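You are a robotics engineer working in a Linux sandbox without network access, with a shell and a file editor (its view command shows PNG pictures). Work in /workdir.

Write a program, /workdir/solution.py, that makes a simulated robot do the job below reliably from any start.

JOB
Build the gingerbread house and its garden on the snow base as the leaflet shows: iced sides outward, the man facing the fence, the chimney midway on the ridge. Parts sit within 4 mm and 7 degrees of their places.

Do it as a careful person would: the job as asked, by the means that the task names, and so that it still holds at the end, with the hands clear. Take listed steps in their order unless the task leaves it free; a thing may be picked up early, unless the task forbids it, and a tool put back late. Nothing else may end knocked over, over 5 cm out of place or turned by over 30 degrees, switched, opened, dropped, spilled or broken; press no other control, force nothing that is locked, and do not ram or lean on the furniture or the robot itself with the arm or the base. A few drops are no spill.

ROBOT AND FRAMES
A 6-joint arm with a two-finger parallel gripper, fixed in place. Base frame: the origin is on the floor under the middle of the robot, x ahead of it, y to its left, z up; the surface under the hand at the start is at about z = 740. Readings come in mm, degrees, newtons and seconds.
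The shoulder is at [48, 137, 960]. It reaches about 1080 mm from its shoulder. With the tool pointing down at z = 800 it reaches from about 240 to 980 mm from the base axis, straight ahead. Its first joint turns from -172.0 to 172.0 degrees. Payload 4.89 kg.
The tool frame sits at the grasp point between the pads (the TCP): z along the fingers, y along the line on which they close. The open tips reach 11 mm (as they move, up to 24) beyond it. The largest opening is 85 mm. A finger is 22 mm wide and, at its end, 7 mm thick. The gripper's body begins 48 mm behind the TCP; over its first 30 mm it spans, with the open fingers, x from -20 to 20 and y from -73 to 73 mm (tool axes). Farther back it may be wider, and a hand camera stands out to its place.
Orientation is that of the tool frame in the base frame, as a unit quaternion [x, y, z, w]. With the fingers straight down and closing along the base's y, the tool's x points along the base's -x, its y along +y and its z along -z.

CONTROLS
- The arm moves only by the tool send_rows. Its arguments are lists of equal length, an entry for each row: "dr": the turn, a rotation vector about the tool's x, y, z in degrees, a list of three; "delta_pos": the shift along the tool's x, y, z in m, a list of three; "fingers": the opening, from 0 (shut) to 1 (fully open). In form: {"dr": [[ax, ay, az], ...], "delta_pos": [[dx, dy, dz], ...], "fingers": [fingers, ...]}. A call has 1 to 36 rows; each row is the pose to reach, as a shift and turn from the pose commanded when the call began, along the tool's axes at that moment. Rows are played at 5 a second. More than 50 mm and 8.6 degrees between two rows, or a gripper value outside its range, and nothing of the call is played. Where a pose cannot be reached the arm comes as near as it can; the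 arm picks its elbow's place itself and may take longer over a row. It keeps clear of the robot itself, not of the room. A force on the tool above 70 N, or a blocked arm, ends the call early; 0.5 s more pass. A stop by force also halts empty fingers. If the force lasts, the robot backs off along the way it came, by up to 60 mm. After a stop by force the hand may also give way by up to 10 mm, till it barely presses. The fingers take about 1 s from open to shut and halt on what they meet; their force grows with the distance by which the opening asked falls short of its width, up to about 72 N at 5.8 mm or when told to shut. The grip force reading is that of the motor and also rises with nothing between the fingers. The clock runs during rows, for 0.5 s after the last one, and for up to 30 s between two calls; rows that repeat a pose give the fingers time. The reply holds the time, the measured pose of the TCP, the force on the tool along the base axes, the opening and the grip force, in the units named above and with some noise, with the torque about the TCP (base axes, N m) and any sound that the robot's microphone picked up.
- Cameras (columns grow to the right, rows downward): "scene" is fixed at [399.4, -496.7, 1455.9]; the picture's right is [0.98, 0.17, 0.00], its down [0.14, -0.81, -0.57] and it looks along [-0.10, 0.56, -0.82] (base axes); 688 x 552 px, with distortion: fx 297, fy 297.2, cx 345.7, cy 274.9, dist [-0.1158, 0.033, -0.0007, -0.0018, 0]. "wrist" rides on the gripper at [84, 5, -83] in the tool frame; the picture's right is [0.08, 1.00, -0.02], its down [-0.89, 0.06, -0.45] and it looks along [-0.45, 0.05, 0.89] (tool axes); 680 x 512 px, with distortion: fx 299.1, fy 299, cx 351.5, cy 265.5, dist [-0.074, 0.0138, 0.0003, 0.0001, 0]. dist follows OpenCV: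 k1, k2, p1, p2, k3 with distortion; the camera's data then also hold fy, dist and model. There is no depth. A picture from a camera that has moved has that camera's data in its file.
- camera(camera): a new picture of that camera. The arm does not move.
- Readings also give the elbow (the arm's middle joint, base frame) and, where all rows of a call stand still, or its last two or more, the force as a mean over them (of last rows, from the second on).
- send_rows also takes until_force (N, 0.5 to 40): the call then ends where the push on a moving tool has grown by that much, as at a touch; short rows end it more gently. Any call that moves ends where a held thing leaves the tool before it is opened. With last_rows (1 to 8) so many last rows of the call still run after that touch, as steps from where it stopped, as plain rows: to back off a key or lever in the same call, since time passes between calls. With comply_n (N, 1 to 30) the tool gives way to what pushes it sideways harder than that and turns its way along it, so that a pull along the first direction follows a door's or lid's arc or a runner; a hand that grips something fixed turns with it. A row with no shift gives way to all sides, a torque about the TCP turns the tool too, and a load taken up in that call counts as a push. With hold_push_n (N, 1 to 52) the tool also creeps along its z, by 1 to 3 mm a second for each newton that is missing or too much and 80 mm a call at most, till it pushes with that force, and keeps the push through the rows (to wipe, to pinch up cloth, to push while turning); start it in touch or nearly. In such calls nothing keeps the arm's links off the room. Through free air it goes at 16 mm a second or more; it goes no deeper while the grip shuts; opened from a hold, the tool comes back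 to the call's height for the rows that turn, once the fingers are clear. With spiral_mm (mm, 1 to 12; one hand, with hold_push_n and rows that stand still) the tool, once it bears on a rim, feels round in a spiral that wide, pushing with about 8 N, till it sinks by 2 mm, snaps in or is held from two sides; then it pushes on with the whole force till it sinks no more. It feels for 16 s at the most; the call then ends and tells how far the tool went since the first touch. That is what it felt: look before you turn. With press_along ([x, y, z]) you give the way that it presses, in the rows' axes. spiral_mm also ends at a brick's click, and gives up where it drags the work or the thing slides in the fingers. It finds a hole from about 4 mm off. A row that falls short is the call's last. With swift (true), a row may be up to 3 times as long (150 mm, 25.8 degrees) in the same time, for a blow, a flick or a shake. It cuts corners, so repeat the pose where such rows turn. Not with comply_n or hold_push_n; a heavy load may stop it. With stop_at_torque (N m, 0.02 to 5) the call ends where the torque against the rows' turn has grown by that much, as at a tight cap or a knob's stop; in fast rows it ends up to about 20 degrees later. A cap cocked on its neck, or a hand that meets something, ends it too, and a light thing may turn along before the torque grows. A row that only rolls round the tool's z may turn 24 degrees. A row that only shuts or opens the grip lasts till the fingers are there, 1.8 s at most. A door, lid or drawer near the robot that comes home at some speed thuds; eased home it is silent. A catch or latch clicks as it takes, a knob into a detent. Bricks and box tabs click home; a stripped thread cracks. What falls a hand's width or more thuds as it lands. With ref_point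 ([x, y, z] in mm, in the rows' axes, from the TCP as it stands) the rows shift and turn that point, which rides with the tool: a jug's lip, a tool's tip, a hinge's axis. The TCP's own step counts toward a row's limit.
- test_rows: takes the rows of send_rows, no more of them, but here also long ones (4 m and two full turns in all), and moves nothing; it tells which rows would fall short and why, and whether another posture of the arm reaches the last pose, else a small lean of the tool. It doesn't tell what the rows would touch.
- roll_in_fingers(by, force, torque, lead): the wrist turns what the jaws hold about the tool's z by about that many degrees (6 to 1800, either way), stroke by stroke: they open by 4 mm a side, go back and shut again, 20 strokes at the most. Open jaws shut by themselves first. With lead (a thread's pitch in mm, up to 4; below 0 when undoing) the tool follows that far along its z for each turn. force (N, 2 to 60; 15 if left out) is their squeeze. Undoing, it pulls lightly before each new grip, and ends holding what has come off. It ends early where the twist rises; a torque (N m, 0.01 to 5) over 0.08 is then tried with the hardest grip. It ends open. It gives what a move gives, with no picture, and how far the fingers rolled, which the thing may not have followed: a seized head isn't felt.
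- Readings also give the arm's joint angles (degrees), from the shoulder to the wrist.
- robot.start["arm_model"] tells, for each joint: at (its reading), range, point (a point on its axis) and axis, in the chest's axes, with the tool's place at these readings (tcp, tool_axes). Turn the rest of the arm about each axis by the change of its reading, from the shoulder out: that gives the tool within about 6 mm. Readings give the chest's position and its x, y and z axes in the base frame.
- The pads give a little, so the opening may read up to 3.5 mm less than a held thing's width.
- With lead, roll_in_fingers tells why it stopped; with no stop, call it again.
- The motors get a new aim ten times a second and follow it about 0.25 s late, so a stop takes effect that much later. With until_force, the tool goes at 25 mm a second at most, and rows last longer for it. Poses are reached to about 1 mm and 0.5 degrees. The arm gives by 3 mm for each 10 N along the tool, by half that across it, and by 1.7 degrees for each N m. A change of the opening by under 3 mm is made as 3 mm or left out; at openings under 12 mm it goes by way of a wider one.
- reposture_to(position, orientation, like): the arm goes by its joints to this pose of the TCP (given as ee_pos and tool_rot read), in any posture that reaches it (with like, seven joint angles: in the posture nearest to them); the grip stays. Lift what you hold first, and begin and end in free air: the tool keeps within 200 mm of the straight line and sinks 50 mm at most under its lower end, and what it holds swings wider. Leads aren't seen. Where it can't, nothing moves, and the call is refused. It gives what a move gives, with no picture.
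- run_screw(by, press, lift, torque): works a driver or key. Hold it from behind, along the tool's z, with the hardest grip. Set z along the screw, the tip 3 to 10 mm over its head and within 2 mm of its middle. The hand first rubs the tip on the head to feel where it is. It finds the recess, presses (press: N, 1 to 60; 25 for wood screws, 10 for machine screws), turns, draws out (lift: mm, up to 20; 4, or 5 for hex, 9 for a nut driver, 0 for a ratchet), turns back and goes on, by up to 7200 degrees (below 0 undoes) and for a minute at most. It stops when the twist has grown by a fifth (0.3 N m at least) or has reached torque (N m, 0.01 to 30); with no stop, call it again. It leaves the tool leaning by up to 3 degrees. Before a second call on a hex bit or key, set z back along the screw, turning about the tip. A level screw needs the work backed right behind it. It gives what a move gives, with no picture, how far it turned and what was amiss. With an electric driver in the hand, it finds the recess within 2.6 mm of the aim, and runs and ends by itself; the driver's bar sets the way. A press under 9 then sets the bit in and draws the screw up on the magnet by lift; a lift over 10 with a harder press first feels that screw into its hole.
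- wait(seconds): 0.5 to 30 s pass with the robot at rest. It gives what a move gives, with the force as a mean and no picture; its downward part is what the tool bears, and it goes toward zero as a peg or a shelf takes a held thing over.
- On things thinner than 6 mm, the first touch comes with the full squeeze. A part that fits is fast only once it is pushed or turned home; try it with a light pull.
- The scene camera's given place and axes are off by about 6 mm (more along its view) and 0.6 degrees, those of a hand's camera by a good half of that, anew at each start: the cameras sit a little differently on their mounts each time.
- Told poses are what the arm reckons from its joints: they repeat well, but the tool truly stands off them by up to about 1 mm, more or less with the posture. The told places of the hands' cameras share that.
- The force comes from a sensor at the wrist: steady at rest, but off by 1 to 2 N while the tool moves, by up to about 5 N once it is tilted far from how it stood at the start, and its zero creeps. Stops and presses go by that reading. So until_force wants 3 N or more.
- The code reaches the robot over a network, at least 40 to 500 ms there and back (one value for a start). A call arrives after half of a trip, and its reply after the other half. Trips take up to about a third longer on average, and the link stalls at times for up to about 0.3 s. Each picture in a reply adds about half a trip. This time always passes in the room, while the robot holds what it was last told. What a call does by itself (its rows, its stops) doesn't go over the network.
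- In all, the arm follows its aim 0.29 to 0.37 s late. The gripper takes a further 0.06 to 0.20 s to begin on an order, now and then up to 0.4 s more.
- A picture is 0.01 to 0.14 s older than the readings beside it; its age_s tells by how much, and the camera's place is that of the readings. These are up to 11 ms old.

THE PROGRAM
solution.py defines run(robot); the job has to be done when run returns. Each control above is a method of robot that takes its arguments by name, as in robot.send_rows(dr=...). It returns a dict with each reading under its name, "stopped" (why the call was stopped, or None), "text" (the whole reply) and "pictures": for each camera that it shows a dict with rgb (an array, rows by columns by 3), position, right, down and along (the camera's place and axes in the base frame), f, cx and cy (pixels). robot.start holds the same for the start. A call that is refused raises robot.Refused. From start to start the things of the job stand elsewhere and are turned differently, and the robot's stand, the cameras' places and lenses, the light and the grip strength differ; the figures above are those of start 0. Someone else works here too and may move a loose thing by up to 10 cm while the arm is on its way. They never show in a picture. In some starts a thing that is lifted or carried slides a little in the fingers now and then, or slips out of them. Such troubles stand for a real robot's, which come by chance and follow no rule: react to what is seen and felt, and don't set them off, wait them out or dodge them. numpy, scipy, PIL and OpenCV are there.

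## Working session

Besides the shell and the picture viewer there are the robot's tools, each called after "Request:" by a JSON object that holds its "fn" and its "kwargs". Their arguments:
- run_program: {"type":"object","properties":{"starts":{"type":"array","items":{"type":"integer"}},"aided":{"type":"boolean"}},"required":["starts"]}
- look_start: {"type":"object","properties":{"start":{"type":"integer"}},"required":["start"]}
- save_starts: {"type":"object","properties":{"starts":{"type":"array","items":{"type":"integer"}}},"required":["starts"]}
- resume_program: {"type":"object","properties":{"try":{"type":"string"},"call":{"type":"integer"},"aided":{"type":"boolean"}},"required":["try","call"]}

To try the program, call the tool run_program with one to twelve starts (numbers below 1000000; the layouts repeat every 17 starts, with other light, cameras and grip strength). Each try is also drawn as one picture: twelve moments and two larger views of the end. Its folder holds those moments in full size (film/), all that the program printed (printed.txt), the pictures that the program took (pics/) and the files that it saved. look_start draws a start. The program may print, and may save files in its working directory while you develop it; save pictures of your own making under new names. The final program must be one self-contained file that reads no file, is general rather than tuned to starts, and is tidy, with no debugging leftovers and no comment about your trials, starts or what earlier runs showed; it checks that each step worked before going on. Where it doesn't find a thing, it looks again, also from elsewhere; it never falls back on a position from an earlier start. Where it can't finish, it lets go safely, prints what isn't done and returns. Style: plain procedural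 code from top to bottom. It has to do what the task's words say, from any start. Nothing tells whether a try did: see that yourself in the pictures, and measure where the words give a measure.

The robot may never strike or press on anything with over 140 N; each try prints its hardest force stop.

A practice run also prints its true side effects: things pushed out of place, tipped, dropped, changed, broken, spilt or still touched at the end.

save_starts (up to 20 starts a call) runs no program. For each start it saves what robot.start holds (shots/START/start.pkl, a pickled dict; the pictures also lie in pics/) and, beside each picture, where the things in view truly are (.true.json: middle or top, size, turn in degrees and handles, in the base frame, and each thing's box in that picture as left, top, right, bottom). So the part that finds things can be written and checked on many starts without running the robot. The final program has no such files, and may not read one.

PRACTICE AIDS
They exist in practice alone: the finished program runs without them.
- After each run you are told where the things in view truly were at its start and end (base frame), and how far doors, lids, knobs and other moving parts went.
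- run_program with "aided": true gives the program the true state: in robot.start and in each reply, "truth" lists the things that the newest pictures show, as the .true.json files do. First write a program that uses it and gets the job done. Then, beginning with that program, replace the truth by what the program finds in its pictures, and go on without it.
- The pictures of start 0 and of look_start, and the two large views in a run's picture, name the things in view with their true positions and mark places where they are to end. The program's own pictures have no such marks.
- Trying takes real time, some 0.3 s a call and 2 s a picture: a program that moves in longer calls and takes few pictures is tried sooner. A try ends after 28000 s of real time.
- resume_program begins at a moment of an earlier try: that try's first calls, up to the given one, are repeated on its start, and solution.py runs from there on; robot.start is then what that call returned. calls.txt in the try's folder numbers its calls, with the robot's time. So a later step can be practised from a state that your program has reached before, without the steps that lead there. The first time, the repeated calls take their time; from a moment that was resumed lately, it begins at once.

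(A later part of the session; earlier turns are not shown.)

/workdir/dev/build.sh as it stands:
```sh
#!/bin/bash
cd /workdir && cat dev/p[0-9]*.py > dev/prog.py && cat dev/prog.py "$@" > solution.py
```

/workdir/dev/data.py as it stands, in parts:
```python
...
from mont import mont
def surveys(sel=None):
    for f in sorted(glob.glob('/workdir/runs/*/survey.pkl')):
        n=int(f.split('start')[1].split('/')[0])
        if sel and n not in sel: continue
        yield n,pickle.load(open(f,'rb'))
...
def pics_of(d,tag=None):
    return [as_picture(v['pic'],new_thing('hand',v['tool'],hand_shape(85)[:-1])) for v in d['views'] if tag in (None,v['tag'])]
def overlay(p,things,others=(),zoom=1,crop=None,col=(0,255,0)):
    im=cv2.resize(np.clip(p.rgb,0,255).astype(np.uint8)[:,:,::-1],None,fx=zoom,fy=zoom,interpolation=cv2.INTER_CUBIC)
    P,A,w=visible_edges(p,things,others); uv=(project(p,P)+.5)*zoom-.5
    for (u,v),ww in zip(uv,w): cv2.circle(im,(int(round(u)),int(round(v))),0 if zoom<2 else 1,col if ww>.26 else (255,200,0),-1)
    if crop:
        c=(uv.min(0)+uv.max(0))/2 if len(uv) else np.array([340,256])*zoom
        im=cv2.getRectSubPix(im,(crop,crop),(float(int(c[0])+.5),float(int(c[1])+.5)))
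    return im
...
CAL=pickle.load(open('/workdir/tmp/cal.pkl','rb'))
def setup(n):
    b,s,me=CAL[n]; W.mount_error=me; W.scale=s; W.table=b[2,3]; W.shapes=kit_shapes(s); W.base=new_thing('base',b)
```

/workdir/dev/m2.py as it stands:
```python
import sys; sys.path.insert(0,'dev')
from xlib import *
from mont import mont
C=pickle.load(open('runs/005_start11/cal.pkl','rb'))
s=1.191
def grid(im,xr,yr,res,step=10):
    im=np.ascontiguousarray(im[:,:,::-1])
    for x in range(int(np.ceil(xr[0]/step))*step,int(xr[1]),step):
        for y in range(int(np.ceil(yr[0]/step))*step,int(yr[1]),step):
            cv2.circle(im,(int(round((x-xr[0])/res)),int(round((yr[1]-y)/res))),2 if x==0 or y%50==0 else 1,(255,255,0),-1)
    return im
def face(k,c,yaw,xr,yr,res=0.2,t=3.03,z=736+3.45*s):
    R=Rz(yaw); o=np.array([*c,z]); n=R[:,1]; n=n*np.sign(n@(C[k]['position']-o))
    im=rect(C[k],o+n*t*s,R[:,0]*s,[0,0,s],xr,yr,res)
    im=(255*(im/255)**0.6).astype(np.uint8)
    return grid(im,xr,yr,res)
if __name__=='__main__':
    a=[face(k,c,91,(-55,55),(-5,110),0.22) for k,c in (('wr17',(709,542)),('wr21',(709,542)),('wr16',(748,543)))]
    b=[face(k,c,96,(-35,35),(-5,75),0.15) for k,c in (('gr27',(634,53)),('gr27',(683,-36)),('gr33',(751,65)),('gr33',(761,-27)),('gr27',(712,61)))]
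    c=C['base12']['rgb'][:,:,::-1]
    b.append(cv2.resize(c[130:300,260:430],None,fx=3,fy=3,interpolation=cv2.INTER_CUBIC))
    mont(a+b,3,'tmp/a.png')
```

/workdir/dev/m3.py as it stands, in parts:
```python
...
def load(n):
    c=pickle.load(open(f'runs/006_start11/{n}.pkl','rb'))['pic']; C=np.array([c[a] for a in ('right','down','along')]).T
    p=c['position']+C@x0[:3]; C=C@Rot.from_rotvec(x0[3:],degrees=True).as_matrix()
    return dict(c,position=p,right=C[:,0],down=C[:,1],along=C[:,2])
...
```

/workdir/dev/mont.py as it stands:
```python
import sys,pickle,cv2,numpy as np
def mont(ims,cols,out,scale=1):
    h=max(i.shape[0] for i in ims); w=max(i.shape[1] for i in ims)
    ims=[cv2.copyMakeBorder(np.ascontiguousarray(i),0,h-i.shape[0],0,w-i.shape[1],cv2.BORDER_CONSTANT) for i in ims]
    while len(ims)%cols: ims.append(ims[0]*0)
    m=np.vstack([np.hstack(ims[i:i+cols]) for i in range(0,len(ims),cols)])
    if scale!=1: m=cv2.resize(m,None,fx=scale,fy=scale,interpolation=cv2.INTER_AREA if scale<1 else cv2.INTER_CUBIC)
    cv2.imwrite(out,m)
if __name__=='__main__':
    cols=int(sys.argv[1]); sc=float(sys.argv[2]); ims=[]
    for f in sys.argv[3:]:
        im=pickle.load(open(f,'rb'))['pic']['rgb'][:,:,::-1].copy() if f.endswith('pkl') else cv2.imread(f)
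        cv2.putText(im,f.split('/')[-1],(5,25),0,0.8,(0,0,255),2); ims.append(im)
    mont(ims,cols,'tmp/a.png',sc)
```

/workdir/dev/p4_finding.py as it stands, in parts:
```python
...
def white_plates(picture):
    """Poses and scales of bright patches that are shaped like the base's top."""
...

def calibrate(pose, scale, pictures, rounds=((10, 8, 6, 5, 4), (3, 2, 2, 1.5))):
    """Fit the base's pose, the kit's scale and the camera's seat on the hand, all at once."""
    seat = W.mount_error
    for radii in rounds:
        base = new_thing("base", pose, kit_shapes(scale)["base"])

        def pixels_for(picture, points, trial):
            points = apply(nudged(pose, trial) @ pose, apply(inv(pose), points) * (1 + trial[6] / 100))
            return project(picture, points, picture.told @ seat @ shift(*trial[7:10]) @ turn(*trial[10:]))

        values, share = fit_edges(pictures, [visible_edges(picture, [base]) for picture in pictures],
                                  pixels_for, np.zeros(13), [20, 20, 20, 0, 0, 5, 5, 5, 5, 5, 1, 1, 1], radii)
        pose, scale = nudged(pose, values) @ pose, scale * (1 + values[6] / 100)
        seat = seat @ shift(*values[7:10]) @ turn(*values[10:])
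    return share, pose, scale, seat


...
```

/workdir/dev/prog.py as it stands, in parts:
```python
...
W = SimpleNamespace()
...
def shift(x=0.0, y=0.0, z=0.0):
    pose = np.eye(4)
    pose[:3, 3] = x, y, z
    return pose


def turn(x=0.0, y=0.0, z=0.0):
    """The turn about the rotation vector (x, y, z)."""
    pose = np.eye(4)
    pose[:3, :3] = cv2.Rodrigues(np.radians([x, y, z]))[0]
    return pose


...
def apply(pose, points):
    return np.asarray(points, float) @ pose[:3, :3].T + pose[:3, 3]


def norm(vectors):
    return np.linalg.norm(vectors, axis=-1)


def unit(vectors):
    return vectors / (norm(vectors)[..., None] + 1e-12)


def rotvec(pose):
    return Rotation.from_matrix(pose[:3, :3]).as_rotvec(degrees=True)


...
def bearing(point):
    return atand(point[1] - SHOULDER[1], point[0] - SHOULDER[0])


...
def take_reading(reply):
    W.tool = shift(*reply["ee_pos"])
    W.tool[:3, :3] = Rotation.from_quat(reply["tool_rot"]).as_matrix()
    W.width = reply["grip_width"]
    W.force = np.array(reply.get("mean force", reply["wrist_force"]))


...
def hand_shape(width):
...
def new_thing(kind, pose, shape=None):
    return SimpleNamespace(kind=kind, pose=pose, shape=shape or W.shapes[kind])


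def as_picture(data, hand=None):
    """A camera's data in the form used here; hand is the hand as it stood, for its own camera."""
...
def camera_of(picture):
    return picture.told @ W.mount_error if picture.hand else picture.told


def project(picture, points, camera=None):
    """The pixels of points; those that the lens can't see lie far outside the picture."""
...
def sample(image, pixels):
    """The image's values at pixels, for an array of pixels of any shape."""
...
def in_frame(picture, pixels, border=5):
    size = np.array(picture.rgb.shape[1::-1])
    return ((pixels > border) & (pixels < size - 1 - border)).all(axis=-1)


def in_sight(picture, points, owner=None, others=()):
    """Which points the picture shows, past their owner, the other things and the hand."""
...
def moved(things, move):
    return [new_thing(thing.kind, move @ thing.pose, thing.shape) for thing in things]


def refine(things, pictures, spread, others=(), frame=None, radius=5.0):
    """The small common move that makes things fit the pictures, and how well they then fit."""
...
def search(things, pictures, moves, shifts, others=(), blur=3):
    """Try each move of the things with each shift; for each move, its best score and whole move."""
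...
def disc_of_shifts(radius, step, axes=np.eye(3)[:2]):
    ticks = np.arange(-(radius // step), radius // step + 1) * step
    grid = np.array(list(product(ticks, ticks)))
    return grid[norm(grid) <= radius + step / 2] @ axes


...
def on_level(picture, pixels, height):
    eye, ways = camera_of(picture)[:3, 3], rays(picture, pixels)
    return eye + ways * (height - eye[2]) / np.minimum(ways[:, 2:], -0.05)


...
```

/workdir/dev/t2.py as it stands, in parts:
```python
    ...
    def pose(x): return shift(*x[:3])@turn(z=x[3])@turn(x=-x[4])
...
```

Request:
{"fn": "run_program", "kwargs": {"starts": [204,205,206,207,208,209,210,211,212], "aided": true}}

```text
start 204: the program ran to its end; ended at 72 s after 54 calls; force stops 0; side effects: none; picture: runs/009_start204/film.png
truly, at the start (base frame, mm): snow base middle [649.0, 362.0, 749.0], turned -162.0 degrees; window gable middle [747.0, 691.0, 799.0], turned 96.0 degrees; door gable middle [782.0, 694.0, 799.0], turned 96.0 degrees; side wall middle [712.0, 687.0, 776.0], turned 96.0 degrees; roof panel middle [487.0, 642.0, 751.0], turned -72.0 degrees; lower tree half middle [826.0, 166.0, 777.0], turned 93.0 degrees; upper tree half middle [831.0, 83.0, 776.0], turned -87.0 degrees; biscuit fence middle [756.0, 162.0, 764.0], turned 93.0 degrees; cake pop middle [762.0, -22.0, 748.0], turned -115.0 degrees; side wall middle [677.0, 684.0, 776.0], turned 96.0 degrees; roof panel middle [609.0, 110.0, 751.0], turned -73.0 degrees; lower tree half middle [791.0, 164.0, 777.0], turned 93.0 degrees; upper tree half middle [796.0, 81.0, 776.0], turned -87.0 degrees; biscuit fence middle [720.0, 160.0, 764.0], turned 93.0 degrees; cake pop middle [561.0, -103.0, 748.0], turned -122.0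 degrees; gingerbread man middle [760.0, 79.0, 778.0], turned 93.0 degrees
truly, at the end (base frame, mm): snow base middle [649.0, 362.0, 749.0], turned -162.0 degrees; window gable middle [747.0, 691.0, 799.0], turned 96.0 degrees; door gable middle [782.0, 694.0, 799.0], turned 96.0 degrees; side wall middle [712.0, 687.0, 776.0], turned 96.0 degrees; roof panel middle [487.0, 642.0, 751.0], turned -72.0 degrees; lower tree half middle [826.0, 166.0, 777.0], turned 93.0 degrees; upper tree half middle [831.0, 83.0, 776.0], turned -87.0 degrees; biscuit fence middle [756.0, 162.0, 764.0], turned 93.0 degrees; cake pop middle [762.0, -22.0, 748.0], turned -115.0 degrees; side wall middle [677.0, 684.0, 776.0], turned 96.0 degrees; roof panel middle [609.0, 110.0, 751.0], turned -73.0 degrees; lower tree half middle [791.0, 164.0, 777.0], turned 93.0 degrees; upper tree half middle [796.0, 81.0, 776.0], turned -87.0 degrees; biscuit fence middle [720.0, 160.0, 764.0], turned 93.0 degrees; cake pop middle [561.0, -103.0, 748.0], turned -122.0 degrees; gingerbread man middle [760.0, 79.0, 778.0], turned 93.0 degrees
[ 6.  6. -9.]

start 205: the program ran to its end; ended at 64 s after 54 calls; force stops 0; side effects: none; picture: runs/009_start205/film.png
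truly, at the start (base frame, mm): snow base middle [624.0, 298.0, 740.0], turned -89.0 degrees; window gable middle [774.0, 505.0, 790.0], turned 66.0 degrees; door gable middle [742.0, 519.0, 790.0], turned 66.0 degrees; side wall middle [709.0, 534.0, 768.0], turned 66.0 degrees; roof panel middle [454.0, 531.0, 741.0], turned -173.0 degrees; lower tree half middle [775.0, 94.0, 769.0], turned -89.0 degrees; upper tree half middle [778.0, 9.0, 768.0], turned -88.0 degrees; biscuit fence middle [703.0, 91.0, 755.0], turned 92.0 degrees; cake pop middle [452.0, -167.0, 738.0], turned 131.0 degrees; side wall middle [677.0, 548.0, 768.0], turned 66.0 degrees; roof panel middle [567.0, 4.0, 741.0], turned -82.0 degrees; lower tree half middle [739.0, 92.0, 769.0], turned 91.0 degrees; upper tree half middle [742.0, 8.0, 768.0], turned -88.0 degrees; biscuit fence middle [668.0, 90.0, 755.0], turned 92.0 degrees; cake pop middle [872.0, -18.0, 738.0], turned 167.0 degrees; gingerbread man middle [706.0, 7.0, 769.0], turned 92.0 degrees
truly, at the end (base frame, mm): snow base middle [624.0, 298.0, 740.0], turned -89.0 degrees; window gable middle [774.0, 505.0, 790.0], turned 66.0 degrees; door gable middle [742.0, 519.0, 790.0], turned 66.0 degrees; side wall middle [709.0, 534.0, 768.0], turned 66.0 degrees; roof panel middle [454.0, 531.0, 741.0], turned -173.0 degrees; biscuit fence middle [703.0, 91.0, 755.0], turned 92.0 degrees; cake pop middle [452.0, -167.0, 738.0], turned 131.0 degrees; side wall middle [677.0, 548.0, 768.0], turned 66.0 degrees; roof panel middle [567.0, 4.0, 741.0], turned -82.0 degrees; lower tree half middle [739.0, 92.0, 769.0], turned 91.0 degrees; biscuit fence middle [668.0, 90.0, 755.0], turned 92.0 degrees; biscuit chimney middle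 [663.0, 734.0, 751.0], turned 158.0 degrees; red gumdrop middle [439.0, -42.0, 743.0], turned -35.0 degrees; yellow gumdrop middle [491.0, 38.0, 743.0], turned -41.0 degrees; figure rack middle [723.0, 50.0, 738.0], turned -88.0 degrees; wall rack middle [725.0, 526.0, 738.0], turned -114.0 degrees
[-12.   0.   0.]

start 206: the program ran to its end; ended at 64 s after 54 calls; force stops 0; side effects: none; picture: runs/009_start206/film.png
truly, at the start (base frame, mm): snow base middle [586.0, 346.0, 750.0], turned -70.0 degrees; window gable middle [704.0, 643.0, 807.0], turned -82.0 degrees; door gable middle [743.0, 648.0, 807.0], turned -82.0 degrees; side wall middle [664.0, 637.0, 781.0], turned 98.0 degrees; roof panel middle [529.0, 636.0, 752.0], turned -84.0 degrees; lower tree half middle [767.0, 148.0, 782.0], turned 94.0 degrees; upper tree half middle [774.0, 54.0, 781.0], turned -86.0 degrees; biscuit fence middle [687.0, 142.0, 768.0], turned 94.0 degrees; cake pop middle [569.0, 33.0, 748.0], turned 156.0 degrees; side wall middle [625.0, 632.0, 781.0], turned 98.0 degrees; roof panel middle [424.0, 62.0, 752.0], turned -34.0 degrees; lower tree half middle [727.0, 145.0, 782.0], turned 94.0 degrees; upper tree half middle [734.0, 51.0, 781.0], turned -86.0 degrees; biscuit fence middle [647.0, 139.0, 768.0], turned 94.0 degrees; cake pop middle [547.0, -64.0, 748.0], turned 22.0 degrees; gingerbread man middle [694.0, 48.0, 783.0], turned 94.0 degrees
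truly, at the end (base frame, mm): snow base middle [586.0, 346.0, 750.0], turned -70.0 degrees; window gable middle [704.0, 643.0, 807.0], turned -82.0 degrees; door gable middle [743.0, 648.0, 807.0], turned -82.0 degrees; side wall middle [664.0, 637.0, 781.0], turned 98.0 degrees; roof panel middle [529.0, 636.0, 752.0], turned -84.0 degrees; biscuit fence middle [687.0, 142.0, 768.0], turned 94.0 degrees; cake pop middle [569.0, 33.0, 748.0], turned 156.0 degrees; side wall middle [625.0, 632.0, 781.0], turned 98.0 degrees; roof panel middle [424.0, 62.0, 752.0], turned -34.0 degrees; lower tree half middle [727.0, 145.0, 782.0], turned 94.0 degrees; biscuit fence middle [647.0, 139.0, 768.0], turned 94.0 degrees; biscuit chimney middle [415.0, 697.0, 762.0], turned -51.0 degrees; red gumdrop middle [893.0, 173.0, 753.0], turned -135.0 degrees; figure rack middle [711.0, 96.0, 748.0], turned -86.0 degrees; gingerbread leaflet middle [892.0, 434.0, 869.0], turned -86.0 degrees; wall rack middle [684.0, 640.0, 748.0], turned -82.0 degrees
[  7.  -1. -10.]

start 207: the program ran to its end; ended at 62 s after 54 calls; force stops 0; side effects: none; picture: runs/009_start207/film.png
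truly, at the start (base frame, mm): snow base middle [635.0, 328.0, 749.0], turned -52.0 degrees; window gable middle [587.0, 611.0, 801.0], turned 142.0 degrees; door gable middle [565.0, 582.0, 801.0], turned 142.0 degrees; side wall middle [542.0, 554.0, 778.0], turned 142.0 degrees; roof panel middle [383.0, 448.0, 751.0], turned -75.0 degrees; lower tree half middle [874.0, 244.0, 779.0], turned 130.0 degrees; upper tree half middle [927.0, 177.0, 778.0], turned -52.0 degrees; biscuit fence middle [817.0, 200.0, 765.0], turned 128.0 degrees; cake pop middle [705.0, -59.0, 748.0], turned 79.0 degrees; side wall middle [520.0, 525.0, 778.0], turned 142.0 degrees; roof panel middle [735.0, 104.0, 751.0], turned -42.0 degrees; lower tree half middle [846.0, 222.0, 779.0], turned 128.0 degrees; upper tree half middle [899.0, 154.0, 778.0], turned -52.0 degrees; biscuit fence middle [789.0, 177.0, 765.0], turned 128.0 degrees; cake pop middle [835.0, 17.0, 748.0], turned -32.0 degrees; gingerbread man middle [870.0, 132.0, 779.0], turned 128.0 degrees
truly, at the end (base frame, mm): snow base middle [635.0, 328.0, 749.0], turned -52.0 degrees; window gable middle [587.0, 611.0, 801.0], turned 142.0 degrees; door gable middle [565.0, 582.0, 801.0], turned 142.0 degrees; side wall middle [542.0, 554.0, 778.0], turned 142.0 degrees; roof panel middle [383.0, 448.0, 751.0], turned -75.0 degrees; lower tree half middle [874.0, 244.0, 779.0], turned 130.0 degrees; upper tree half middle [927.0, 177.0, 778.0], turned -52.0 degrees; biscuit fence middle [817.0, 200.0, 765.0], turned 128.0 degrees; cake pop middle [705.0, -59.0, 748.0], turned 79.0 degrees; side wall middle [520.0, 525.0, 778.0], turned 142.0 degrees; roof panel middle [735.0, 104.0, 751.0], turned -42.0 degrees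; lower tree half middle [846.0, 222.0, 779.0], turned 128.0 degrees; upper tree half middle [899.0, 154.0, 778.0], turned -52.0 degrees; gingerbread man middle [870.0, 132.0, 779.0], turned 128.0 degrees; biscuit chimney middle [516.0, 725.0, 760.0], turned -34.0 degrees; red gumdrop middle [551.0, 99.0, 752.0], turned -132.0 degrees
[-8. -1. -9.]

start 208: the program ran to its end; ended at 71 s after 54 calls; force stops 0; side effects: none; picture: runs/009_start208/film.png
truly, at the start (base frame, mm): snow base middle [720.0, 235.0, 745.0], turned -86.0 degrees; window gable middle [848.0, 526.0, 802.0], turned 79.0 degrees; door gable middle [887.0, 518.0, 802.0], turned 79.0 degrees; side wall middle [809.0, 534.0, 777.0], turned 79.0 degrees; roof panel middle [646.0, 499.0, 748.0], turned -108.0 degrees; lower tree half middle [890.0, 18.0, 778.0], turned 91.0 degrees; upper tree half middle [890.0, -76.0, 777.0], turned -89.0 degrees; biscuit fence middle [810.0, 18.0, 763.0], turned 91.0 degrees; cake pop middle [516.0, 12.0, 744.0], turned -176.0 degrees; side wall middle [770.0, 541.0, 777.0], turned 79.0 degrees; roof panel middle [671.0, -45.0, 748.0], turned -70.0 degrees; lower tree half middle [850.0, 18.0, 778.0], turned 91.0 degrees; upper tree half middle [851.0, -76.0, 777.0], turned -89.0 degrees; biscuit fence middle [771.0, 17.0, 763.0], turned 91.0 degrees; cake pop middle [870.0, -148.0, 751.0], turned 18.0 degrees; gingerbread man middle [811.0, -76.0, 779.0], turned 91.0 degrees
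truly, at the end (base frame, mm): snow base middle [720.0, 235.0, 745.0], turned -86.0 degrees; window gable middle [848.0, 526.0, 802.0], turned 79.0 degrees; door gable middle [887.0, 518.0, 802.0], turned 79.0 degrees; side wall middle [809.0, 534.0, 777.0], turned 79.0 degrees; roof panel middle [646.0, 499.0, 748.0], turned -108.0 degrees; lower tree half middle [890.0, 18.0, 778.0], turned 91.0 degrees; upper tree half middle [890.0, -76.0, 777.0], turned -89.0 degrees; biscuit fence middle [810.0, 18.0, 763.0], turned 91.0 degrees; cake pop middle [516.0, 12.0, 744.0], turned -176.0 degrees; side wall middle [770.0, 541.0, 777.0], turned 79.0 degrees; roof panel middle [671.0, -45.0, 748.0], turned -70.0 degrees; lower tree half middle [850.0, 18.0, 778.0], turned 91.0 degrees; upper tree half middle [851.0, -76.0, 777.0], turned -89.0 degrees; biscuit fence middle [771.0, 17.0, 763.0], turned 91.0 degrees; cake pop middle [870.0, -148.0, 751.0], turned 18.0 degrees; gingerbread man middle [811.0, -76.0, 779.0], turned 91.0 degrees
[-11. -23.  -5.]

start 209: the program ran to its end; ended at 65 s after 54 calls; force stops 0; side effects: none; picture: runs/009_start209/film.png
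truly, at the start (base frame, mm): snow base middle [686.0, 308.0, 751.0], turned -93.0 degrees; window gable middle [746.0, 599.0, 808.0], turned -83.0 degrees; door gable middle [786.0, 603.0, 808.0], turned -83.0 degrees; side wall middle [706.0, 594.0, 782.0], turned 97.0 degrees; roof panel middle [658.0, 741.0, 753.0], turned 174.0 degrees; lower tree half middle [782.0, 88.0, 783.0], turned 86.0 degrees; upper tree half middle [775.0, -6.0, 782.0], turned -94.0 degrees; biscuit fence middle [702.0, 95.0, 769.0], turned 86.0 degrees; cake pop middle [737.0, -124.0, 749.0], turned -120.0 degrees; side wall middle [667.0, 589.0, 782.0], turned 97.0 degrees; roof panel middle [463.0, 72.0, 753.0], turned -15.0 degrees; lower tree half middle [742.0, 91.0, 783.0], turned 85.0 degrees; upper tree half middle [735.0, -3.0, 782.0], turned -94.0 degrees; biscuit fence middle [662.0, 98.0, 769.0], turned 86.0 degrees; cake pop middle [810.0, 24.0, 757.0], turned 63.0 degrees; gingerbread man middle [695.0, 0.0, 784.0], turned 86.0 degrees
truly, at the end (base frame, mm): snow base middle [686.0, 308.0, 751.0], turned -93.0 degrees; window gable middle [746.0, 599.0, 808.0], turned -83.0 degrees; door gable middle [786.0, 603.0, 808.0], turned -83.0 degrees; side wall middle [706.0, 594.0, 782.0], turned 97.0 degrees; roof panel middle [658.0, 741.0, 753.0], turned 174.0 degrees; lower tree half middle [782.0, 88.0, 783.0], turned 86.0 degrees; upper tree half middle [775.0, -6.0, 782.0], turned -94.0 degrees; biscuit fence middle [702.0, 95.0, 769.0], turned 86.0 degrees; cake pop middle [737.0, -124.0, 749.0], turned -120.0 degrees; side wall middle [667.0, 589.0, 782.0], turned 97.0 degrees; roof panel middle [463.0, 72.0, 753.0], turned -15.0 degrees; lower tree half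 middle [742.0, 91.0, 783.0], turned 85.0 degrees; upper tree half middle [735.0, -3.0, 782.0], turned -94.0 degrees; biscuit fence middle [662.0, 98.0, 769.0], turned 86.0 degrees; cake pop middle [810.0, 24.0, 757.0], turned 63.0 degrees; gingerbread man middle [695.0, 0.0, 784.0], turned 86.0 degrees
[ -8.  11. -11.]

start 210: the program ran to its end; ended at 62 s after 54 calls; force stops 0; side effects: none; picture: runs/009_start210/film.png
truly, at the start (base frame, mm): snow base middle [607.0, 214.0, 743.0], turned -175.0 degrees; window gable middle [812.0, 446.0, 799.0], turned 83.0 degrees; door gable middle [774.0, 451.0, 799.0], turned 83.0 degrees; side wall middle [736.0, 456.0, 774.0], turned 83.0 degrees; roof panel middle [584.0, 457.0, 746.0], turned -92.0 degrees; lower tree half middle [775.0, -57.0, 775.0], turned 87.0 degrees; upper tree half middle [771.0, -148.0, 774.0], turned -93.0 degrees; biscuit fence middle [698.0, -53.0, 761.0], turned 87.0 degrees; cake pop middle [578.0, 36.0, 742.0], turned -118.0 degrees; side wall middle [697.0, 461.0, 774.0], turned 83.0 degrees; roof panel middle [583.0, -67.0, 746.0], turned -94.0 degrees; lower tree half middle [737.0, -55.0, 775.0], turned 87.0 degrees; upper tree half middle [733.0, -147.0, 774.0], turned -93.0 degrees; biscuit fence middle [659.0, -52.0, 761.0], turned 87.0 degrees; cake pop middle [347.0, 101.0, 742.0], turned 4.0 degrees; gingerbread man middle [694.0, -145.0, 776.0], turned 87.0 degrees
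truly, at the end (base frame, mm): snow base middle [607.0, 214.0, 743.0], turned -175.0 degrees; window gable middle [812.0, 446.0, 799.0], turned 83.0 degrees; door gable middle [774.0, 451.0, 799.0], turned 83.0 degrees; side wall middle [736.0, 456.0, 774.0], turned 83.0 degrees; roof panel middle [584.0, 457.0, 746.0], turned -92.0 degrees; lower tree half middle [775.0, -57.0, 775.0], turned 87.0 degrees; biscuit fence middle [698.0, -53.0, 761.0], turned 87.0 degrees; cake pop middle [578.0, 36.0, 742.0], turned -118.0 degrees; side wall middle [697.0, 461.0, 774.0], turned 83.0 degrees; roof panel middle [583.0, -67.0, 746.0], turned -94.0 degrees; biscuit fence middle [659.0, -52.0, 761.0], turned 87.0 degrees; cake pop middle [347.0, 101.0, 742.0], turned 4.0 degrees; biscuit chimney middle [412.0, 403.0, 756.0], turned -133.0 degrees; red gumdrop middle [863.0, -79.0, 747.0], turned 18.0 degrees; yellow gumdrop middle [514.0, -222.0, 747.0], turned 132.0 degrees; purple gumdrop middle [376.0, -90.0, 747.0], turned 104.0 degrees
[ 0. 16. -3.]

start 211: the program ran to its end; ended at 67 s after 54 calls; force stops 0; side effects: none; picture: runs/009_start211/film.png
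truly, at the start (base frame, mm): snow base middle [618.0, 459.0, 748.0], turned -99.0 degrees; window gable middle [677.0, 765.0, 802.0], turned 110.0 degrees; door gable middle [713.0, 778.0, 802.0], turned 110.0 degrees; side wall middle [642.0, 753.0, 778.0], turned 110.0 degrees; roof panel middle [288.0, 652.0, 750.0], turned -83.0 degrees; lower tree half middle [750.0, 219.0, 779.0], turned 106.0 degrees; upper tree half middle [774.0, 132.0, 778.0], turned -74.0 degrees; biscuit fence middle [677.0, 198.0, 765.0], turned 106.0 degrees; cake pop middle [369.0, 520.0, 747.0], turned 33.0 degrees; side wall middle [606.0, 740.0, 778.0], turned 110.0 degrees; roof panel middle [521.0, 140.0, 750.0], turned 180.0 degrees; lower tree half middle [714.0, 208.0, 779.0], turned 106.0 degrees; upper tree half middle [738.0, 122.0, 778.0], turned -74.0 degrees; biscuit fence middle [641.0, 188.0, 765.0], turned 106.0 degrees; cake pop middle [408.0, 367.0, 747.0], turned 13.0 degrees; gingerbread man middle [701.0, 112.0, 780.0], turned 106.0 degrees
truly, at the end (base frame, mm): snow base middle [618.0, 459.0, 748.0], turned -99.0 degrees; window gable middle [677.0, 765.0, 802.0], turned 110.0 degrees; door gable middle [713.0, 778.0, 802.0], turned 110.0 degrees; side wall middle [642.0, 753.0, 778.0], turned 110.0 degrees; roof panel middle [288.0, 652.0, 750.0], turned -83.0 degrees; lower tree half middle [750.0, 219.0, 779.0], turned 106.0 degrees; biscuit fence middle [677.0, 198.0, 765.0], turned 106.0 degrees; cake pop middle [369.0, 520.0, 747.0], turned 33.0 degrees; side wall middle [606.0, 740.0, 778.0], turned 110.0 degrees; roof panel middle [521.0, 140.0, 750.0], turned 180.0 degrees; lower tree half middle [714.0, 208.0, 779.0], turned 106.0 degrees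; biscuit fence middle [641.0, 188.0, 765.0], turned 106.0 degrees; cake pop middle [408.0, 367.0, 747.0], turned 13.0 degrees; biscuit chimney middle [528.0, 742.0, 760.0], turned -116.0 degrees; red gumdrop middle [556.0, 71.0, 751.0], turned -33.0 degrees; gingerbread leaflet middle [908.0, 509.0, 869.0], turned -86.0 degrees
[-0. -0. -8.]

start 212: the program ran to its end; ended at 64 s after 54 calls; force stops 0; side effects: none; picture: runs/009_start212/film.png
truly, at the start (base frame, mm): snow base middle [773.0, -389.0, 749.0], turned -133.0 degrees; window gable middle [974.0, -254.0, 805.0], turned -135.0 degrees; door gable middle [1002.0, -282.0, 805.0], turned -135.0 degrees; side wall middle [946.0, -226.0, 780.0], turned 45.0 degrees; roof panel middle [665.0, -136.0, 751.0], turned 122.0 degrees; lower tree half middle [702.0, -653.0, 781.0], turned 40.0 degrees; upper tree half middle [631.0, -713.0, 780.0], turned -140.0 degrees; biscuit fence middle [651.0, -593.0, 767.0], turned 40.0 degrees; cake pop middle [537.0, -319.0, 748.0], turned 169.0 degrees; side wall middle [918.0, -199.0, 780.0], turned 45.0 degrees; roof panel middle [509.0, -522.0, 751.0], turned -120.0 degrees; lower tree half middle [677.0, -623.0, 781.0], turned -140.0 degrees; upper tree half middle [605.0, -683.0, 780.0], turned -140.0 degrees; biscuit fence middle [626.0, -563.0, 767.0], turned 40.0 degrees; cake pop middle [400.0, -546.0, 748.0], turned -78.0 degrees; gingerbread man middle [580.0, -653.0, 782.0], turned 40.0 degrees
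truly, at the end (base frame, mm): snow base middle [773.0, -389.0, 749.0], turned -133.0 degrees; window gable middle [974.0, -254.0, 805.0], turned -135.0 degrees; door gable middle [1002.0, -282.0, 805.0], turned -135.0 degrees; side wall middle [946.0, -226.0, 780.0], turned 45.0 degrees; roof panel middle [665.0, -136.0, 751.0], turned 122.0 degrees; lower tree half middle [702.0, -653.0, 781.0], turned 40.0 degrees; upper tree half middle [631.0, -713.0, 780.0], turned -140.0 degrees; biscuit fence middle [651.0, -593.0, 767.0], turned 40.0 degrees; cake pop middle [537.0, -319.0, 748.0], turned 169.0 degrees; side wall middle [918.0, -199.0, 780.0], turned 45.0 degrees; roof panel middle [509.0, -522.0, 751.0], turned -120.0 degrees; lower tree half middle [677.0, -623.0, 781.0], turned -140.0 degrees; upper tree half middle [605.0, -683.0, 780.0], turned -140.0 degrees; biscuit fence middle [626.0, -563.0, 767.0], turned 40.0 degrees; cake pop middle [400.0, -546.0, 748.0], turned -78.0 degrees; gingerbread man middle [580.0, -653.0, 782.0], turned 40.0 degrees
[-9. -3. -9.]
```

```bash
cd /workdir
python - <<'E'
import re
p='/workdir/dev/p4_finding.py'; s=open(p).read()
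s=s.replace("rounds=((10, 8, 6, 5, 4), (3, 2, 2, 1.5))","rounds=((18, 14, 11, 9), (8, 6, 5, 4), (3, 2, 2, 1.5))")
s+='''

# ---------------------------------------------------------------- depth

def depth_points(left, right):
    """Points and their colours from two pictures side by side, in the left camera's frame."""
    camera, other = camera_of(left), camera_of(right)
    baseline = norm(other[:3, 3] - camera[:3, 3])
    across = unit(other[:3, 3] - camera[:3, 3])
    down = unit(np.cross(camera[:3, 2], across))
    columns, rows = np.meshgrid(np.arange(-440, 360), np.arange(-260, 260))
    ways = np.dstack([columns / 300, rows / 300, np.ones(rows.shape)]) @ [across, down, np.cross(across, down)]
    images, usable = [], []
    for picture in (left, right):
        pixels = project(picture, camera_of(picture)[:3, 3] + ways)
        images.append(sample(picture.rgb, pixels).astype(np.uint8))
        usable.append(in_frame(picture, pixels, 2) & (sample(hand_mask(picture), pixels) == 0))
    matcher = cv2.StereoSGBM_create(8, 96, 5, 500, 2400, 1, 31, 12, 80, 1, cv2.STEREO_SGBM_MODE_SGBM_3WAY)
    disparity = matcher.compute(*images) / 16
    partner = np.clip(np.arange(rows.shape[1]) - disparity, 0, None).astype(int)
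    good = (disparity > 12) & usable[0] & np.take_along_axis(usable[1], partner, axis=1)
    return ways[good] * (300 * baseline / disparity[good, None]) @ camera[:3, :3], images[0][good]


def hand_mask(picture):
    if "hand" not in picture.cache:
        mask = np.zeros(picture.rgb.shape[:2], np.uint8)
        for piece in picture.hand.shape:
            pixels = project(picture, apply(picture.hand.pose, piece.edges[:, 0]))
            if (pixels[:, 0] > -999).any():
                cv2.fillConvexPoly(mask, cv2.convexHull(pixels[pixels[:, 0] > -999].astype(np.int32)), 1)
        picture.cache["hand"] = cv2.dilate(mask, np.ones((17, 17)))
    return picture.cache["hand"]
'''
open(p,'w').write(s)
p='/workdir/dev/data.py'; s=open(p).read()
s=s.replace("def surveys(sel=None):","def surveys(sel=None,name='s*[yo]'):").replace("'/workdir/runs/*/survey.pkl'","f'/workdir/runs/*/{name}.pkl'")
open(p,'w').write(s)
E
dev/build.sh; cat > dev/t5.py <<'E'
from data import *
import time
ims=[]
for n,d in surveys(None,'stereo'):
    W.mount_error=np.eye(4); W.table=740
    P=pics_of(d,'survey'); Q=pics_of(d,'pair'); C=pics_of(d,'cal'); t0=time.time()
    pl=sorted((q for p in P+C for q in white_plates(p)),key=lambda q:-q[0])
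    f=[calibrate(pl[0][1]@turn(z=h),pl[0][2],P+C) for h in (0,180)]
    share,b,s,me=max(f,key=lambda f:f[0]); CAL[n]=(b,s,me); setup(n); t1=time.time()
    if n not in (204,208,212): print(n,[round(x[0],2) for x in f],np.round(b[:3,3],1),s); continue
    H=[];col=np.zeros((350,450,3),np.uint8)
    for p,q in zip(P,Q):
        X,c=depth_points(p,q); X=apply(turn(z=-bearing(b[:3,3]))@camera_of(p),X)
        i=((X[:,0]-150)/3).astype(int); j=((X[:,1]+750)/3).astype(int); k=(i>=0)&(i<350)&(j>=0)&(j<450)
        h=np.full((350,450),-50.); np.maximum.at(h,(i[k],j[k]),X[k,2]-W.table); H.append(ndimage.maximum_filter(h,2)); col[i[k],j[k]]=c[k][:,::-1]
    h=np.sort(H,0)[-2]
    print(n,[round(x[0],2) for x in f],np.round(b[:3,3],1),s,t1-t0,time.time()-t1)
    ims+=[col,cv2.applyColorMap(np.clip((h+15)*1.8,0,255).astype(np.uint8),cv2.COLORMAP_TURBO)]
pickle.dump(CAL,open('/workdir/tmp/cal.pkl','wb'))
mont(ims[::2]+ims[1::2],3,'/workdir/tmp/a.png',1.3)
E
python dev/t5.py | sed 's/np.float64//g'
```

```text
204 [(0.46), (0.77)] [648.8 362.1 740.7] 0.9266204882516308 3.886363983154297 1.4612078666687012
205 [(0.45), (0.72)] [623.4 296.3 730.9] 0.9372900549245591
206 [(0.44), (0.73)] [585.1 345.2 740.7] 1.0529795985392356
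207 [(0.42), (0.71)] [635.4 328.  741.7] 0.9564737689433648
208 [(0.47), (0.77)] [720.5 234.9 736.9] 1.0440984805191984 4.032224178314209 1.5007307529449463
209 [(0.45), (0.75)] [685.9 307.4 740.9] 1.0557993059095532
210 [(0.46), (0.75)] [606.2 214.  734.5] 1.0203280512637465
211 [(0.46), (0.76)] [617.8 459.1 739.3] 0.9963710705396361
212 [(0.45), (0.71)] [ 773.5 -388.9  740.5] 1.0389251536015132 3.8598880767822266 1.410696029663086
```

View /workdir/tmp/a.png

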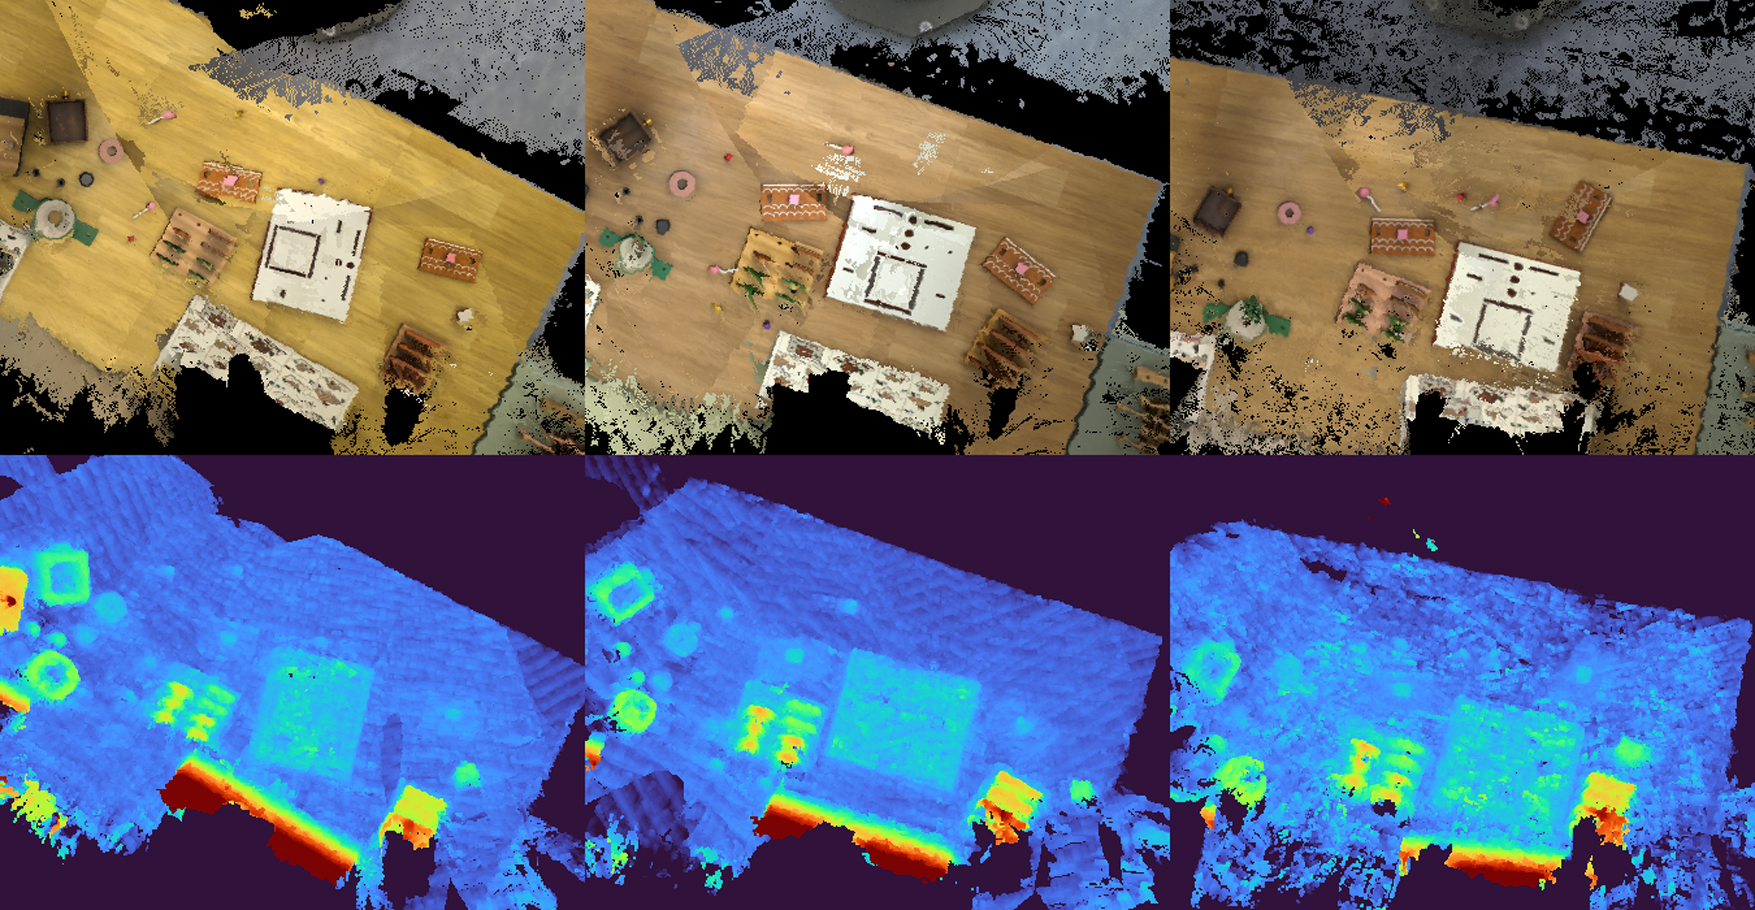

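```bash
cd /workdir && cat > dev/t4.py <<'E'
from data import *
np.set_printoptions(precision=2,suppress=True,linewidth=200)
K={1:[('red',439,-42),('yel',491,38),('chim',663,734)],2:[('red',893,173),('chim',415,697)],6:[('red',863,-79),('yel',514,-222),('pur',376,-90)],7:[('red',556,71),('chim',528,742)]}
for n,d in surveys():
    if n%17 not in K: continue
    setup(n); P=pics_of(d,'survey')
    def col(pts):
        r=[(norm(camera_of(p)[:3,3]-pts[0]),np.median(sample(p.rgb,project(p,pts)),0)) for p in P if in_sight(p,pts).mean()>.7]
        return np.median([c for _,c in sorted(r,key=lambda x:x[0])[:3]],0)
    w=col(apply(W.base.pose,W.base.shape[0].skin[1::2]))
    o=[]
    for k,x,y in K[n%17]+[('tab',400,250)]:
        c=col(np.array([[x,y,W.table+(42 if k=='chim' else 15)*W.scale]]))/w; o.append(f'{k} {c/c.sum()} {c.mean():.2f}')
    print(n,*o)
E
python dev/t4.py; ls runs/005_start11/*.pkl runs/006_start11/*.pkl | xargs -n1 basename | tr '\n' ' '; python - <<'E'
import pickle
d=pickle.load(open('/workdir/runs/005_start11/base00.pkl','rb')); print(list(d))
d=pickle.load(open('/workdir/runs/005_start11/cal.pkl','rb')); print(list(d['base00']))
E
cat dev/m3.py | head -30
```

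```text
103 red [0.62 0.24 0.15] 0.38 yel [0.48 0.42 0.1 ] 0.60 chim [0.34 0.34 0.32] 0.95 tab [0.42 0.34 0.25] 0.78
104 red [0.58 0.17 0.25] 0.43 chim [0.34 0.33 0.33] 0.82 tab [0.42 0.37 0.21] 0.72
108 red [0.61 0.17 0.22] 0.32 yel [0.49 0.38 0.12] 0.49 pur [0.33 0.23 0.44] 0.38 tab [0.39 0.34 0.27] 0.70
109 red [0.63 0.15 0.22] 0.40 chim [0.34 0.34 0.31] 0.84 tab [0.42 0.34 0.24] 0.52
205 red [0.57 0.18 0.25] 0.38 yel [0.47 0.37 0.16] 0.64 chim [0.34 0.33 0.32] 0.81 tab [0.4  0.35 0.25] 0.63
206 red [0.62 0.19 0.18] 0.37 chim [0.34 0.34 0.32] 0.87 tab [0.41 0.34 0.25] 0.57
210 red [0.59 0.2  0.22] 0.44 yel [0.48 0.38 0.14] 0.70 pur [0.33 0.23 0.44] 0.42 tab [0.41 0.32 0.27] 0.65
211 red [0.62 0.16 0.21] 0.46 chim [0.34 0.34 0.33] 0.79 tab [0.42 0.31 0.26] 0.65
base00.pkl base01.pkl base02.pkl base03.pkl base04.pkl base05.pkl base06.pkl base07.pkl base08.pkl base09.pkl base10.pkl base11.pkl base12.pkl base13.pkl base14.pkl base15.pkl cal.pkl gr26.pkl gr27.pkl gr28.pkl gr29.pkl gr30.pkl gr31.pkl gr32.pkl gr33.pkl gr34.pkl gr35.pkl gr36.pkl wr16.pkl wr17.pkl wr18.pkl wr19.pkl wr20.pkl wr21.pkl wr22.pkl wr23.pkl wr24.pkl wr25.pkl ch00.pkl ch01.pkl ch02.pkl ch03.pkl ch04.pkl ch05.pkl gd11.pkl gd12.pkl gd13.pkl gfront20x.pkl gfront45x.pkl gfront7x.pkl gfront85x.pkl gside7x.pkl pp14.pkl pp15.pkl pp16.pkl rf06.pkl rf07.pkl rf08.pkl rf09.pkl rf10.pkl ['stopped', 'text', 't', 'ee_pos', 'tool_rot', 'wrist_force', 'mean force', 'ft_torque', 'grip_width', 'finger_force', 'joint angles', 'elbow', "joints allow a turn about the tool's z of", 'chest position', 'chest axes', 'truth', 'pic']
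['position', 'right', 'down', 'along', 'f', 'cx', 'cy', 'fy', 'dist', 'model', 'age_s', 'rgb']
import sys,glob; sys.path.insert(0,'dev')
from xlib import *
from mont import mont
from m2 import grid
ims=[]
for n in ('gfront7x','gfront20x','gfront45x','gside7x'):
    d=pickle.load(open(f'runs/006_start11/{n}.pkl','rb')); R=Rot.from_quat(d['tool_rot']).as_matrix()
    ex=R[:,1] if 'front' in n else R[:,0]
    xr=(-90,90) if 'front' in n else (-90,140)
    im=rect(d['pic'],d['ee_pos'],ex,-R[:,2],xr,(-40,300),0.45)
    ims.append(grid((255*(im/255)**0.5).astype(np.uint8),xr,(-40,300),0.45))
cv2.imwrite('tmp/a.png',np.hstack(ims))
x0=np.array([-1.11,-1.4,-5.05,0.04,0.48,-0.19])
def load(n):
    c=pickle.load(open(f'runs/006_start11/{n}.pkl','rb'))['pic']; C=np.array([c[a] for a in ('right','down','along')]).T
    p=c['position']+C@x0[:3]; C=C@Rot.from_rotvec(x0[3:],degrees=True).as_matrix()
    return dict(c,position=p,right=C[:,0],down=C[:,1],along=C[:,2])
s=298/288
R=Rz(101); ims=[]
for n in ('rf07','rf09'):
    ims.append(grid(rect(load(n),[383,601,736+7*s],R[:,0]*s,R[:,1]*s,(-80,80),(-50,50),0.2),(-80,80),(-50,50),0.2))
def tri(obs):
    A=np.zeros((3,3)); b=np.zeros(3)
    for c,uv in obs:
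        d=rays(c,[uv])[0]; d/=np.linalg.norm(d); M=np.eye(3)-np.outer(d,d); A+=M; b+=M@c['position']
    return np.linalg.solve(A,b)
crop=lambda n,x,y,r=66: cv2.resize((255*(load(n)['rgb'][y-r:y+r,x-r:x+r,::-1]/255)**.7).astype(np.uint8)[::-1,::-1],(400,400),interpolation=cv2.INTER_CUBIC)
b=np.hstack([crop('ch01',342,180),crop('ch02',342,180),crop('ch03',342,180),crop('gd12',342,180,40)])
c=np.hstack([crop('rf09',503,228,50),crop('gd13',610,240,60),crop('rf10',180,145,50),crop('pp15',345,190,90)])
cv2.imwrite('tmp/b.png',np.vstack([np.hstack(ims),b,c]))
```

```bash
cd /workdir && cat > dev/c11.py <<'E'
from data import *
import os
np.set_printoptions(precision=2,suppress=True,linewidth=200)
def load(n):
    f=glob.glob(f'/workdir/runs/00[56]_start11/{n}.pkl')[0]; d=pickle.load(open(f,'rb')); take_reading(d)
    return as_picture(d['pic'],new_thing('hand',W.tool,hand_shape(round(W.width))[:-1]))
truth=pickle.load(open('/workdir/runs/005_start11/base00.pkl','rb'))['truth']
if 11 not in CAL:
    W.mount_error=np.eye(4); t=truth[0]
    r=calibrate(shift(*t['centre'][:2],736)@turn(z=t['yaw']),1.035,[load('base%02d'%k) for k in range(16)]); print(r)
    CAL[11]=r[1:]; pickle.dump(CAL,open('/workdir/tmp/cal.pkl','wb'))
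setup(11)
E
cat > dev/t6.py <<'E'
from c11 import *
ims=[]
for n in ['ch00','ch01','gd11','gd12','pp14','wr16','gr26','rf06']:
    p=load(n); print(n,on_level(p,np.array([342.,180]),756))
    ims.append(p.rgb[:,:,::-1].astype(np.uint8))
for t in truth: print(t['name'],t['centre'],t['yaw'],t['tilt'])
mont(ims,4,'/workdir/tmp/a.png',0.5)
E
python dev/t6.py
```

```text
(np.float64(0.7000404315338467), array([[  0.15,   0.99,   0.  , 628.42],
       [ -0.99,   0.15,   0.  , 275.88],
       [  0.  ,   0.  ,   1.  , 736.5 ],
       [  0.  ,   0.  ,   0.  ,   1.  ]]), np.float64(1.0378085002549595), array([[ 1.  ,  0.  ,  0.01, -0.87],
       [-0.  ,  1.  ,  0.  , -1.84],
       [-0.01, -0.  ,  1.  , -5.25],
       [ 0.  ,  0.  ,  0.  ,  1.  ]]))
ch00 [[391.1  383.47 756.  ]]
ch01 [[395.61 383.58 756.  ]]
gd11 [[511.84 -51.08 756.  ]]
gd12 [[518.17 -47.22 756.  ]]
pp14 [[ 710.32 -171.84  756.  ]]
wr16 [[634.68 537.4  756.  ]]
gr26 [[645.69   9.89 756.  ]]
rf06 [[475.07 596.17 756.  ]]
snow base [629.0, 275.0, 746.0] -81.0 0
window gable [748.0, 543.0, 801.0] 91.0 0
door gable [709.0, 542.0, 801.0] 91.0 0
side wall [670.0, 541.0, 777.0] 91.0 0
roof panel [474.0, 597.0, 748.0] 101.0 0
lower tree half [751.0, 65.0, 778.0] 96.0 0
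upper tree half [761.0, -27.0, 777.0] -84.0 0
biscuit fence [673.0, 57.0, 763.0] 96.0 0
cake pop [889.0, -111.0, 744.0] -152.0 81
side wall [631.0, 541.0, 777.0] 91.0 0
roof panel [407.0, -17.0, 748.0] -5.0 0
lower tree half [712.0, 61.0, 778.0] 96.0 0
upper tree half [722.0, -32.0, 777.0] -84.0 0
biscuit fence [634.0, 53.0, 763.0] 96.0 0
cake pop [711.0, -171.0, 744.0] 170.0 81
gingerbread man [683.0, -36.0, 779.0] 96.0 0
```

View /workdir/tmp/a.png

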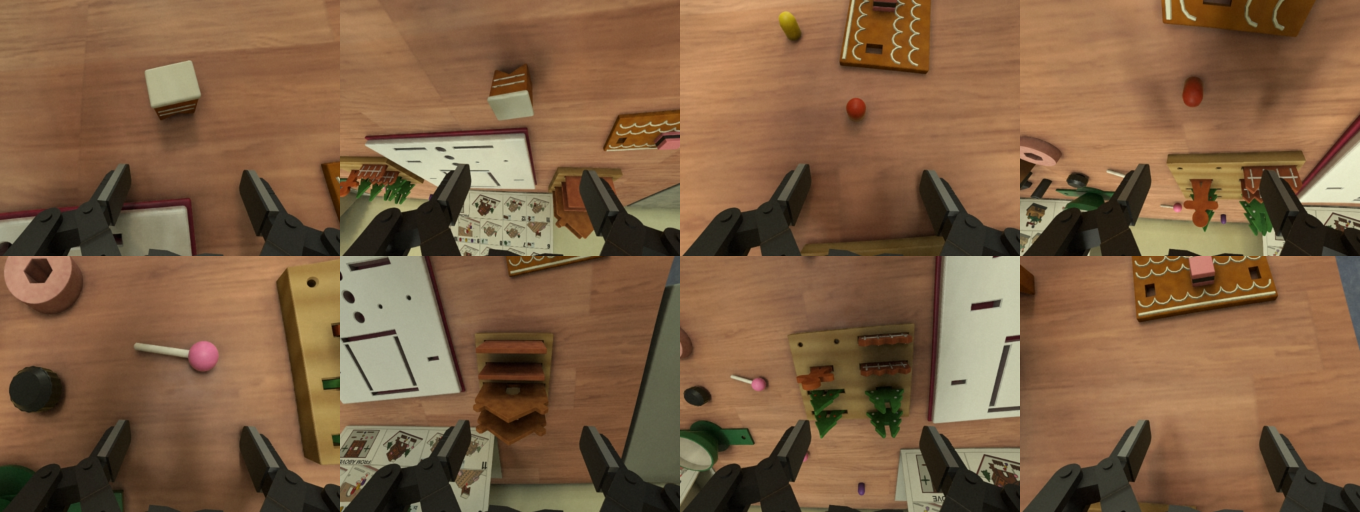

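```bash
cd /workdir && cat > dev/t6.py <<'E'
from c11 import *
import time
ims=[]; s=W.scale
def go(kind,pose,names,yaws,spread,zoom,rad=14):
    P=[load(n) for n in names]; T=[new_thing(kind,pose)]; t0=time.time()
    r=search(T,P,[shift(*pose[:3,3])@turn(z=a)@shift(*-pose[:3,3]) for a in yaws],disc_of_shifts(rad,2)); t1=time.time()
    T=moved(T,r[0][1]); m,share=refine(T,P,spread); T=moved(T,m)
    print(kind,round(r[0][0],2),round(share,2),T[0].pose[:3,3],rotvec(T[0].pose),t1-t0,time.time()-t1)
    for p in P[:4]: ims.append((255*(overlay(p,T,zoom=zoom,crop=400)/255)**.7).astype(np.uint8)[::-1,::-1])
go('chimney',shift(395,383,W.table),['ch00','ch01','ch02','ch03','ch04','ch05'],range(0,180,10),[5,5,0,0,0,5],3)
go('red gumdrop',shift(514,-50,W.table),['gd11','gd12'],[0],[5,5,0,0,0,0],5)
go('pop',shift(711,-171,744)@turn(z=170)@turn(x=81)@shift(z=-33*s),['pp14','pp15'],[0],[5,5,5,5,5,0],2.2)
mont(ims,4,'/workdir/tmp/a.png',1)
E
python dev/t6.py
```

```text
chimney 0.51 0.47 [395.08 385.42 736.5 ] [  0.     0.   104.29] 0.5563130378723145 0.046353816986083984
red gumdrop 0.63 0.67 [526.32 -46.47 736.5 ] [0. 0. 0.] 0.08309364318847656 0.012592554092407227
pop 0.57 0.75 [ 705.17 -203.84  741.23] [  9.78 115.25 128.29] 0.08136415481567383 0.01823711395263672
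```

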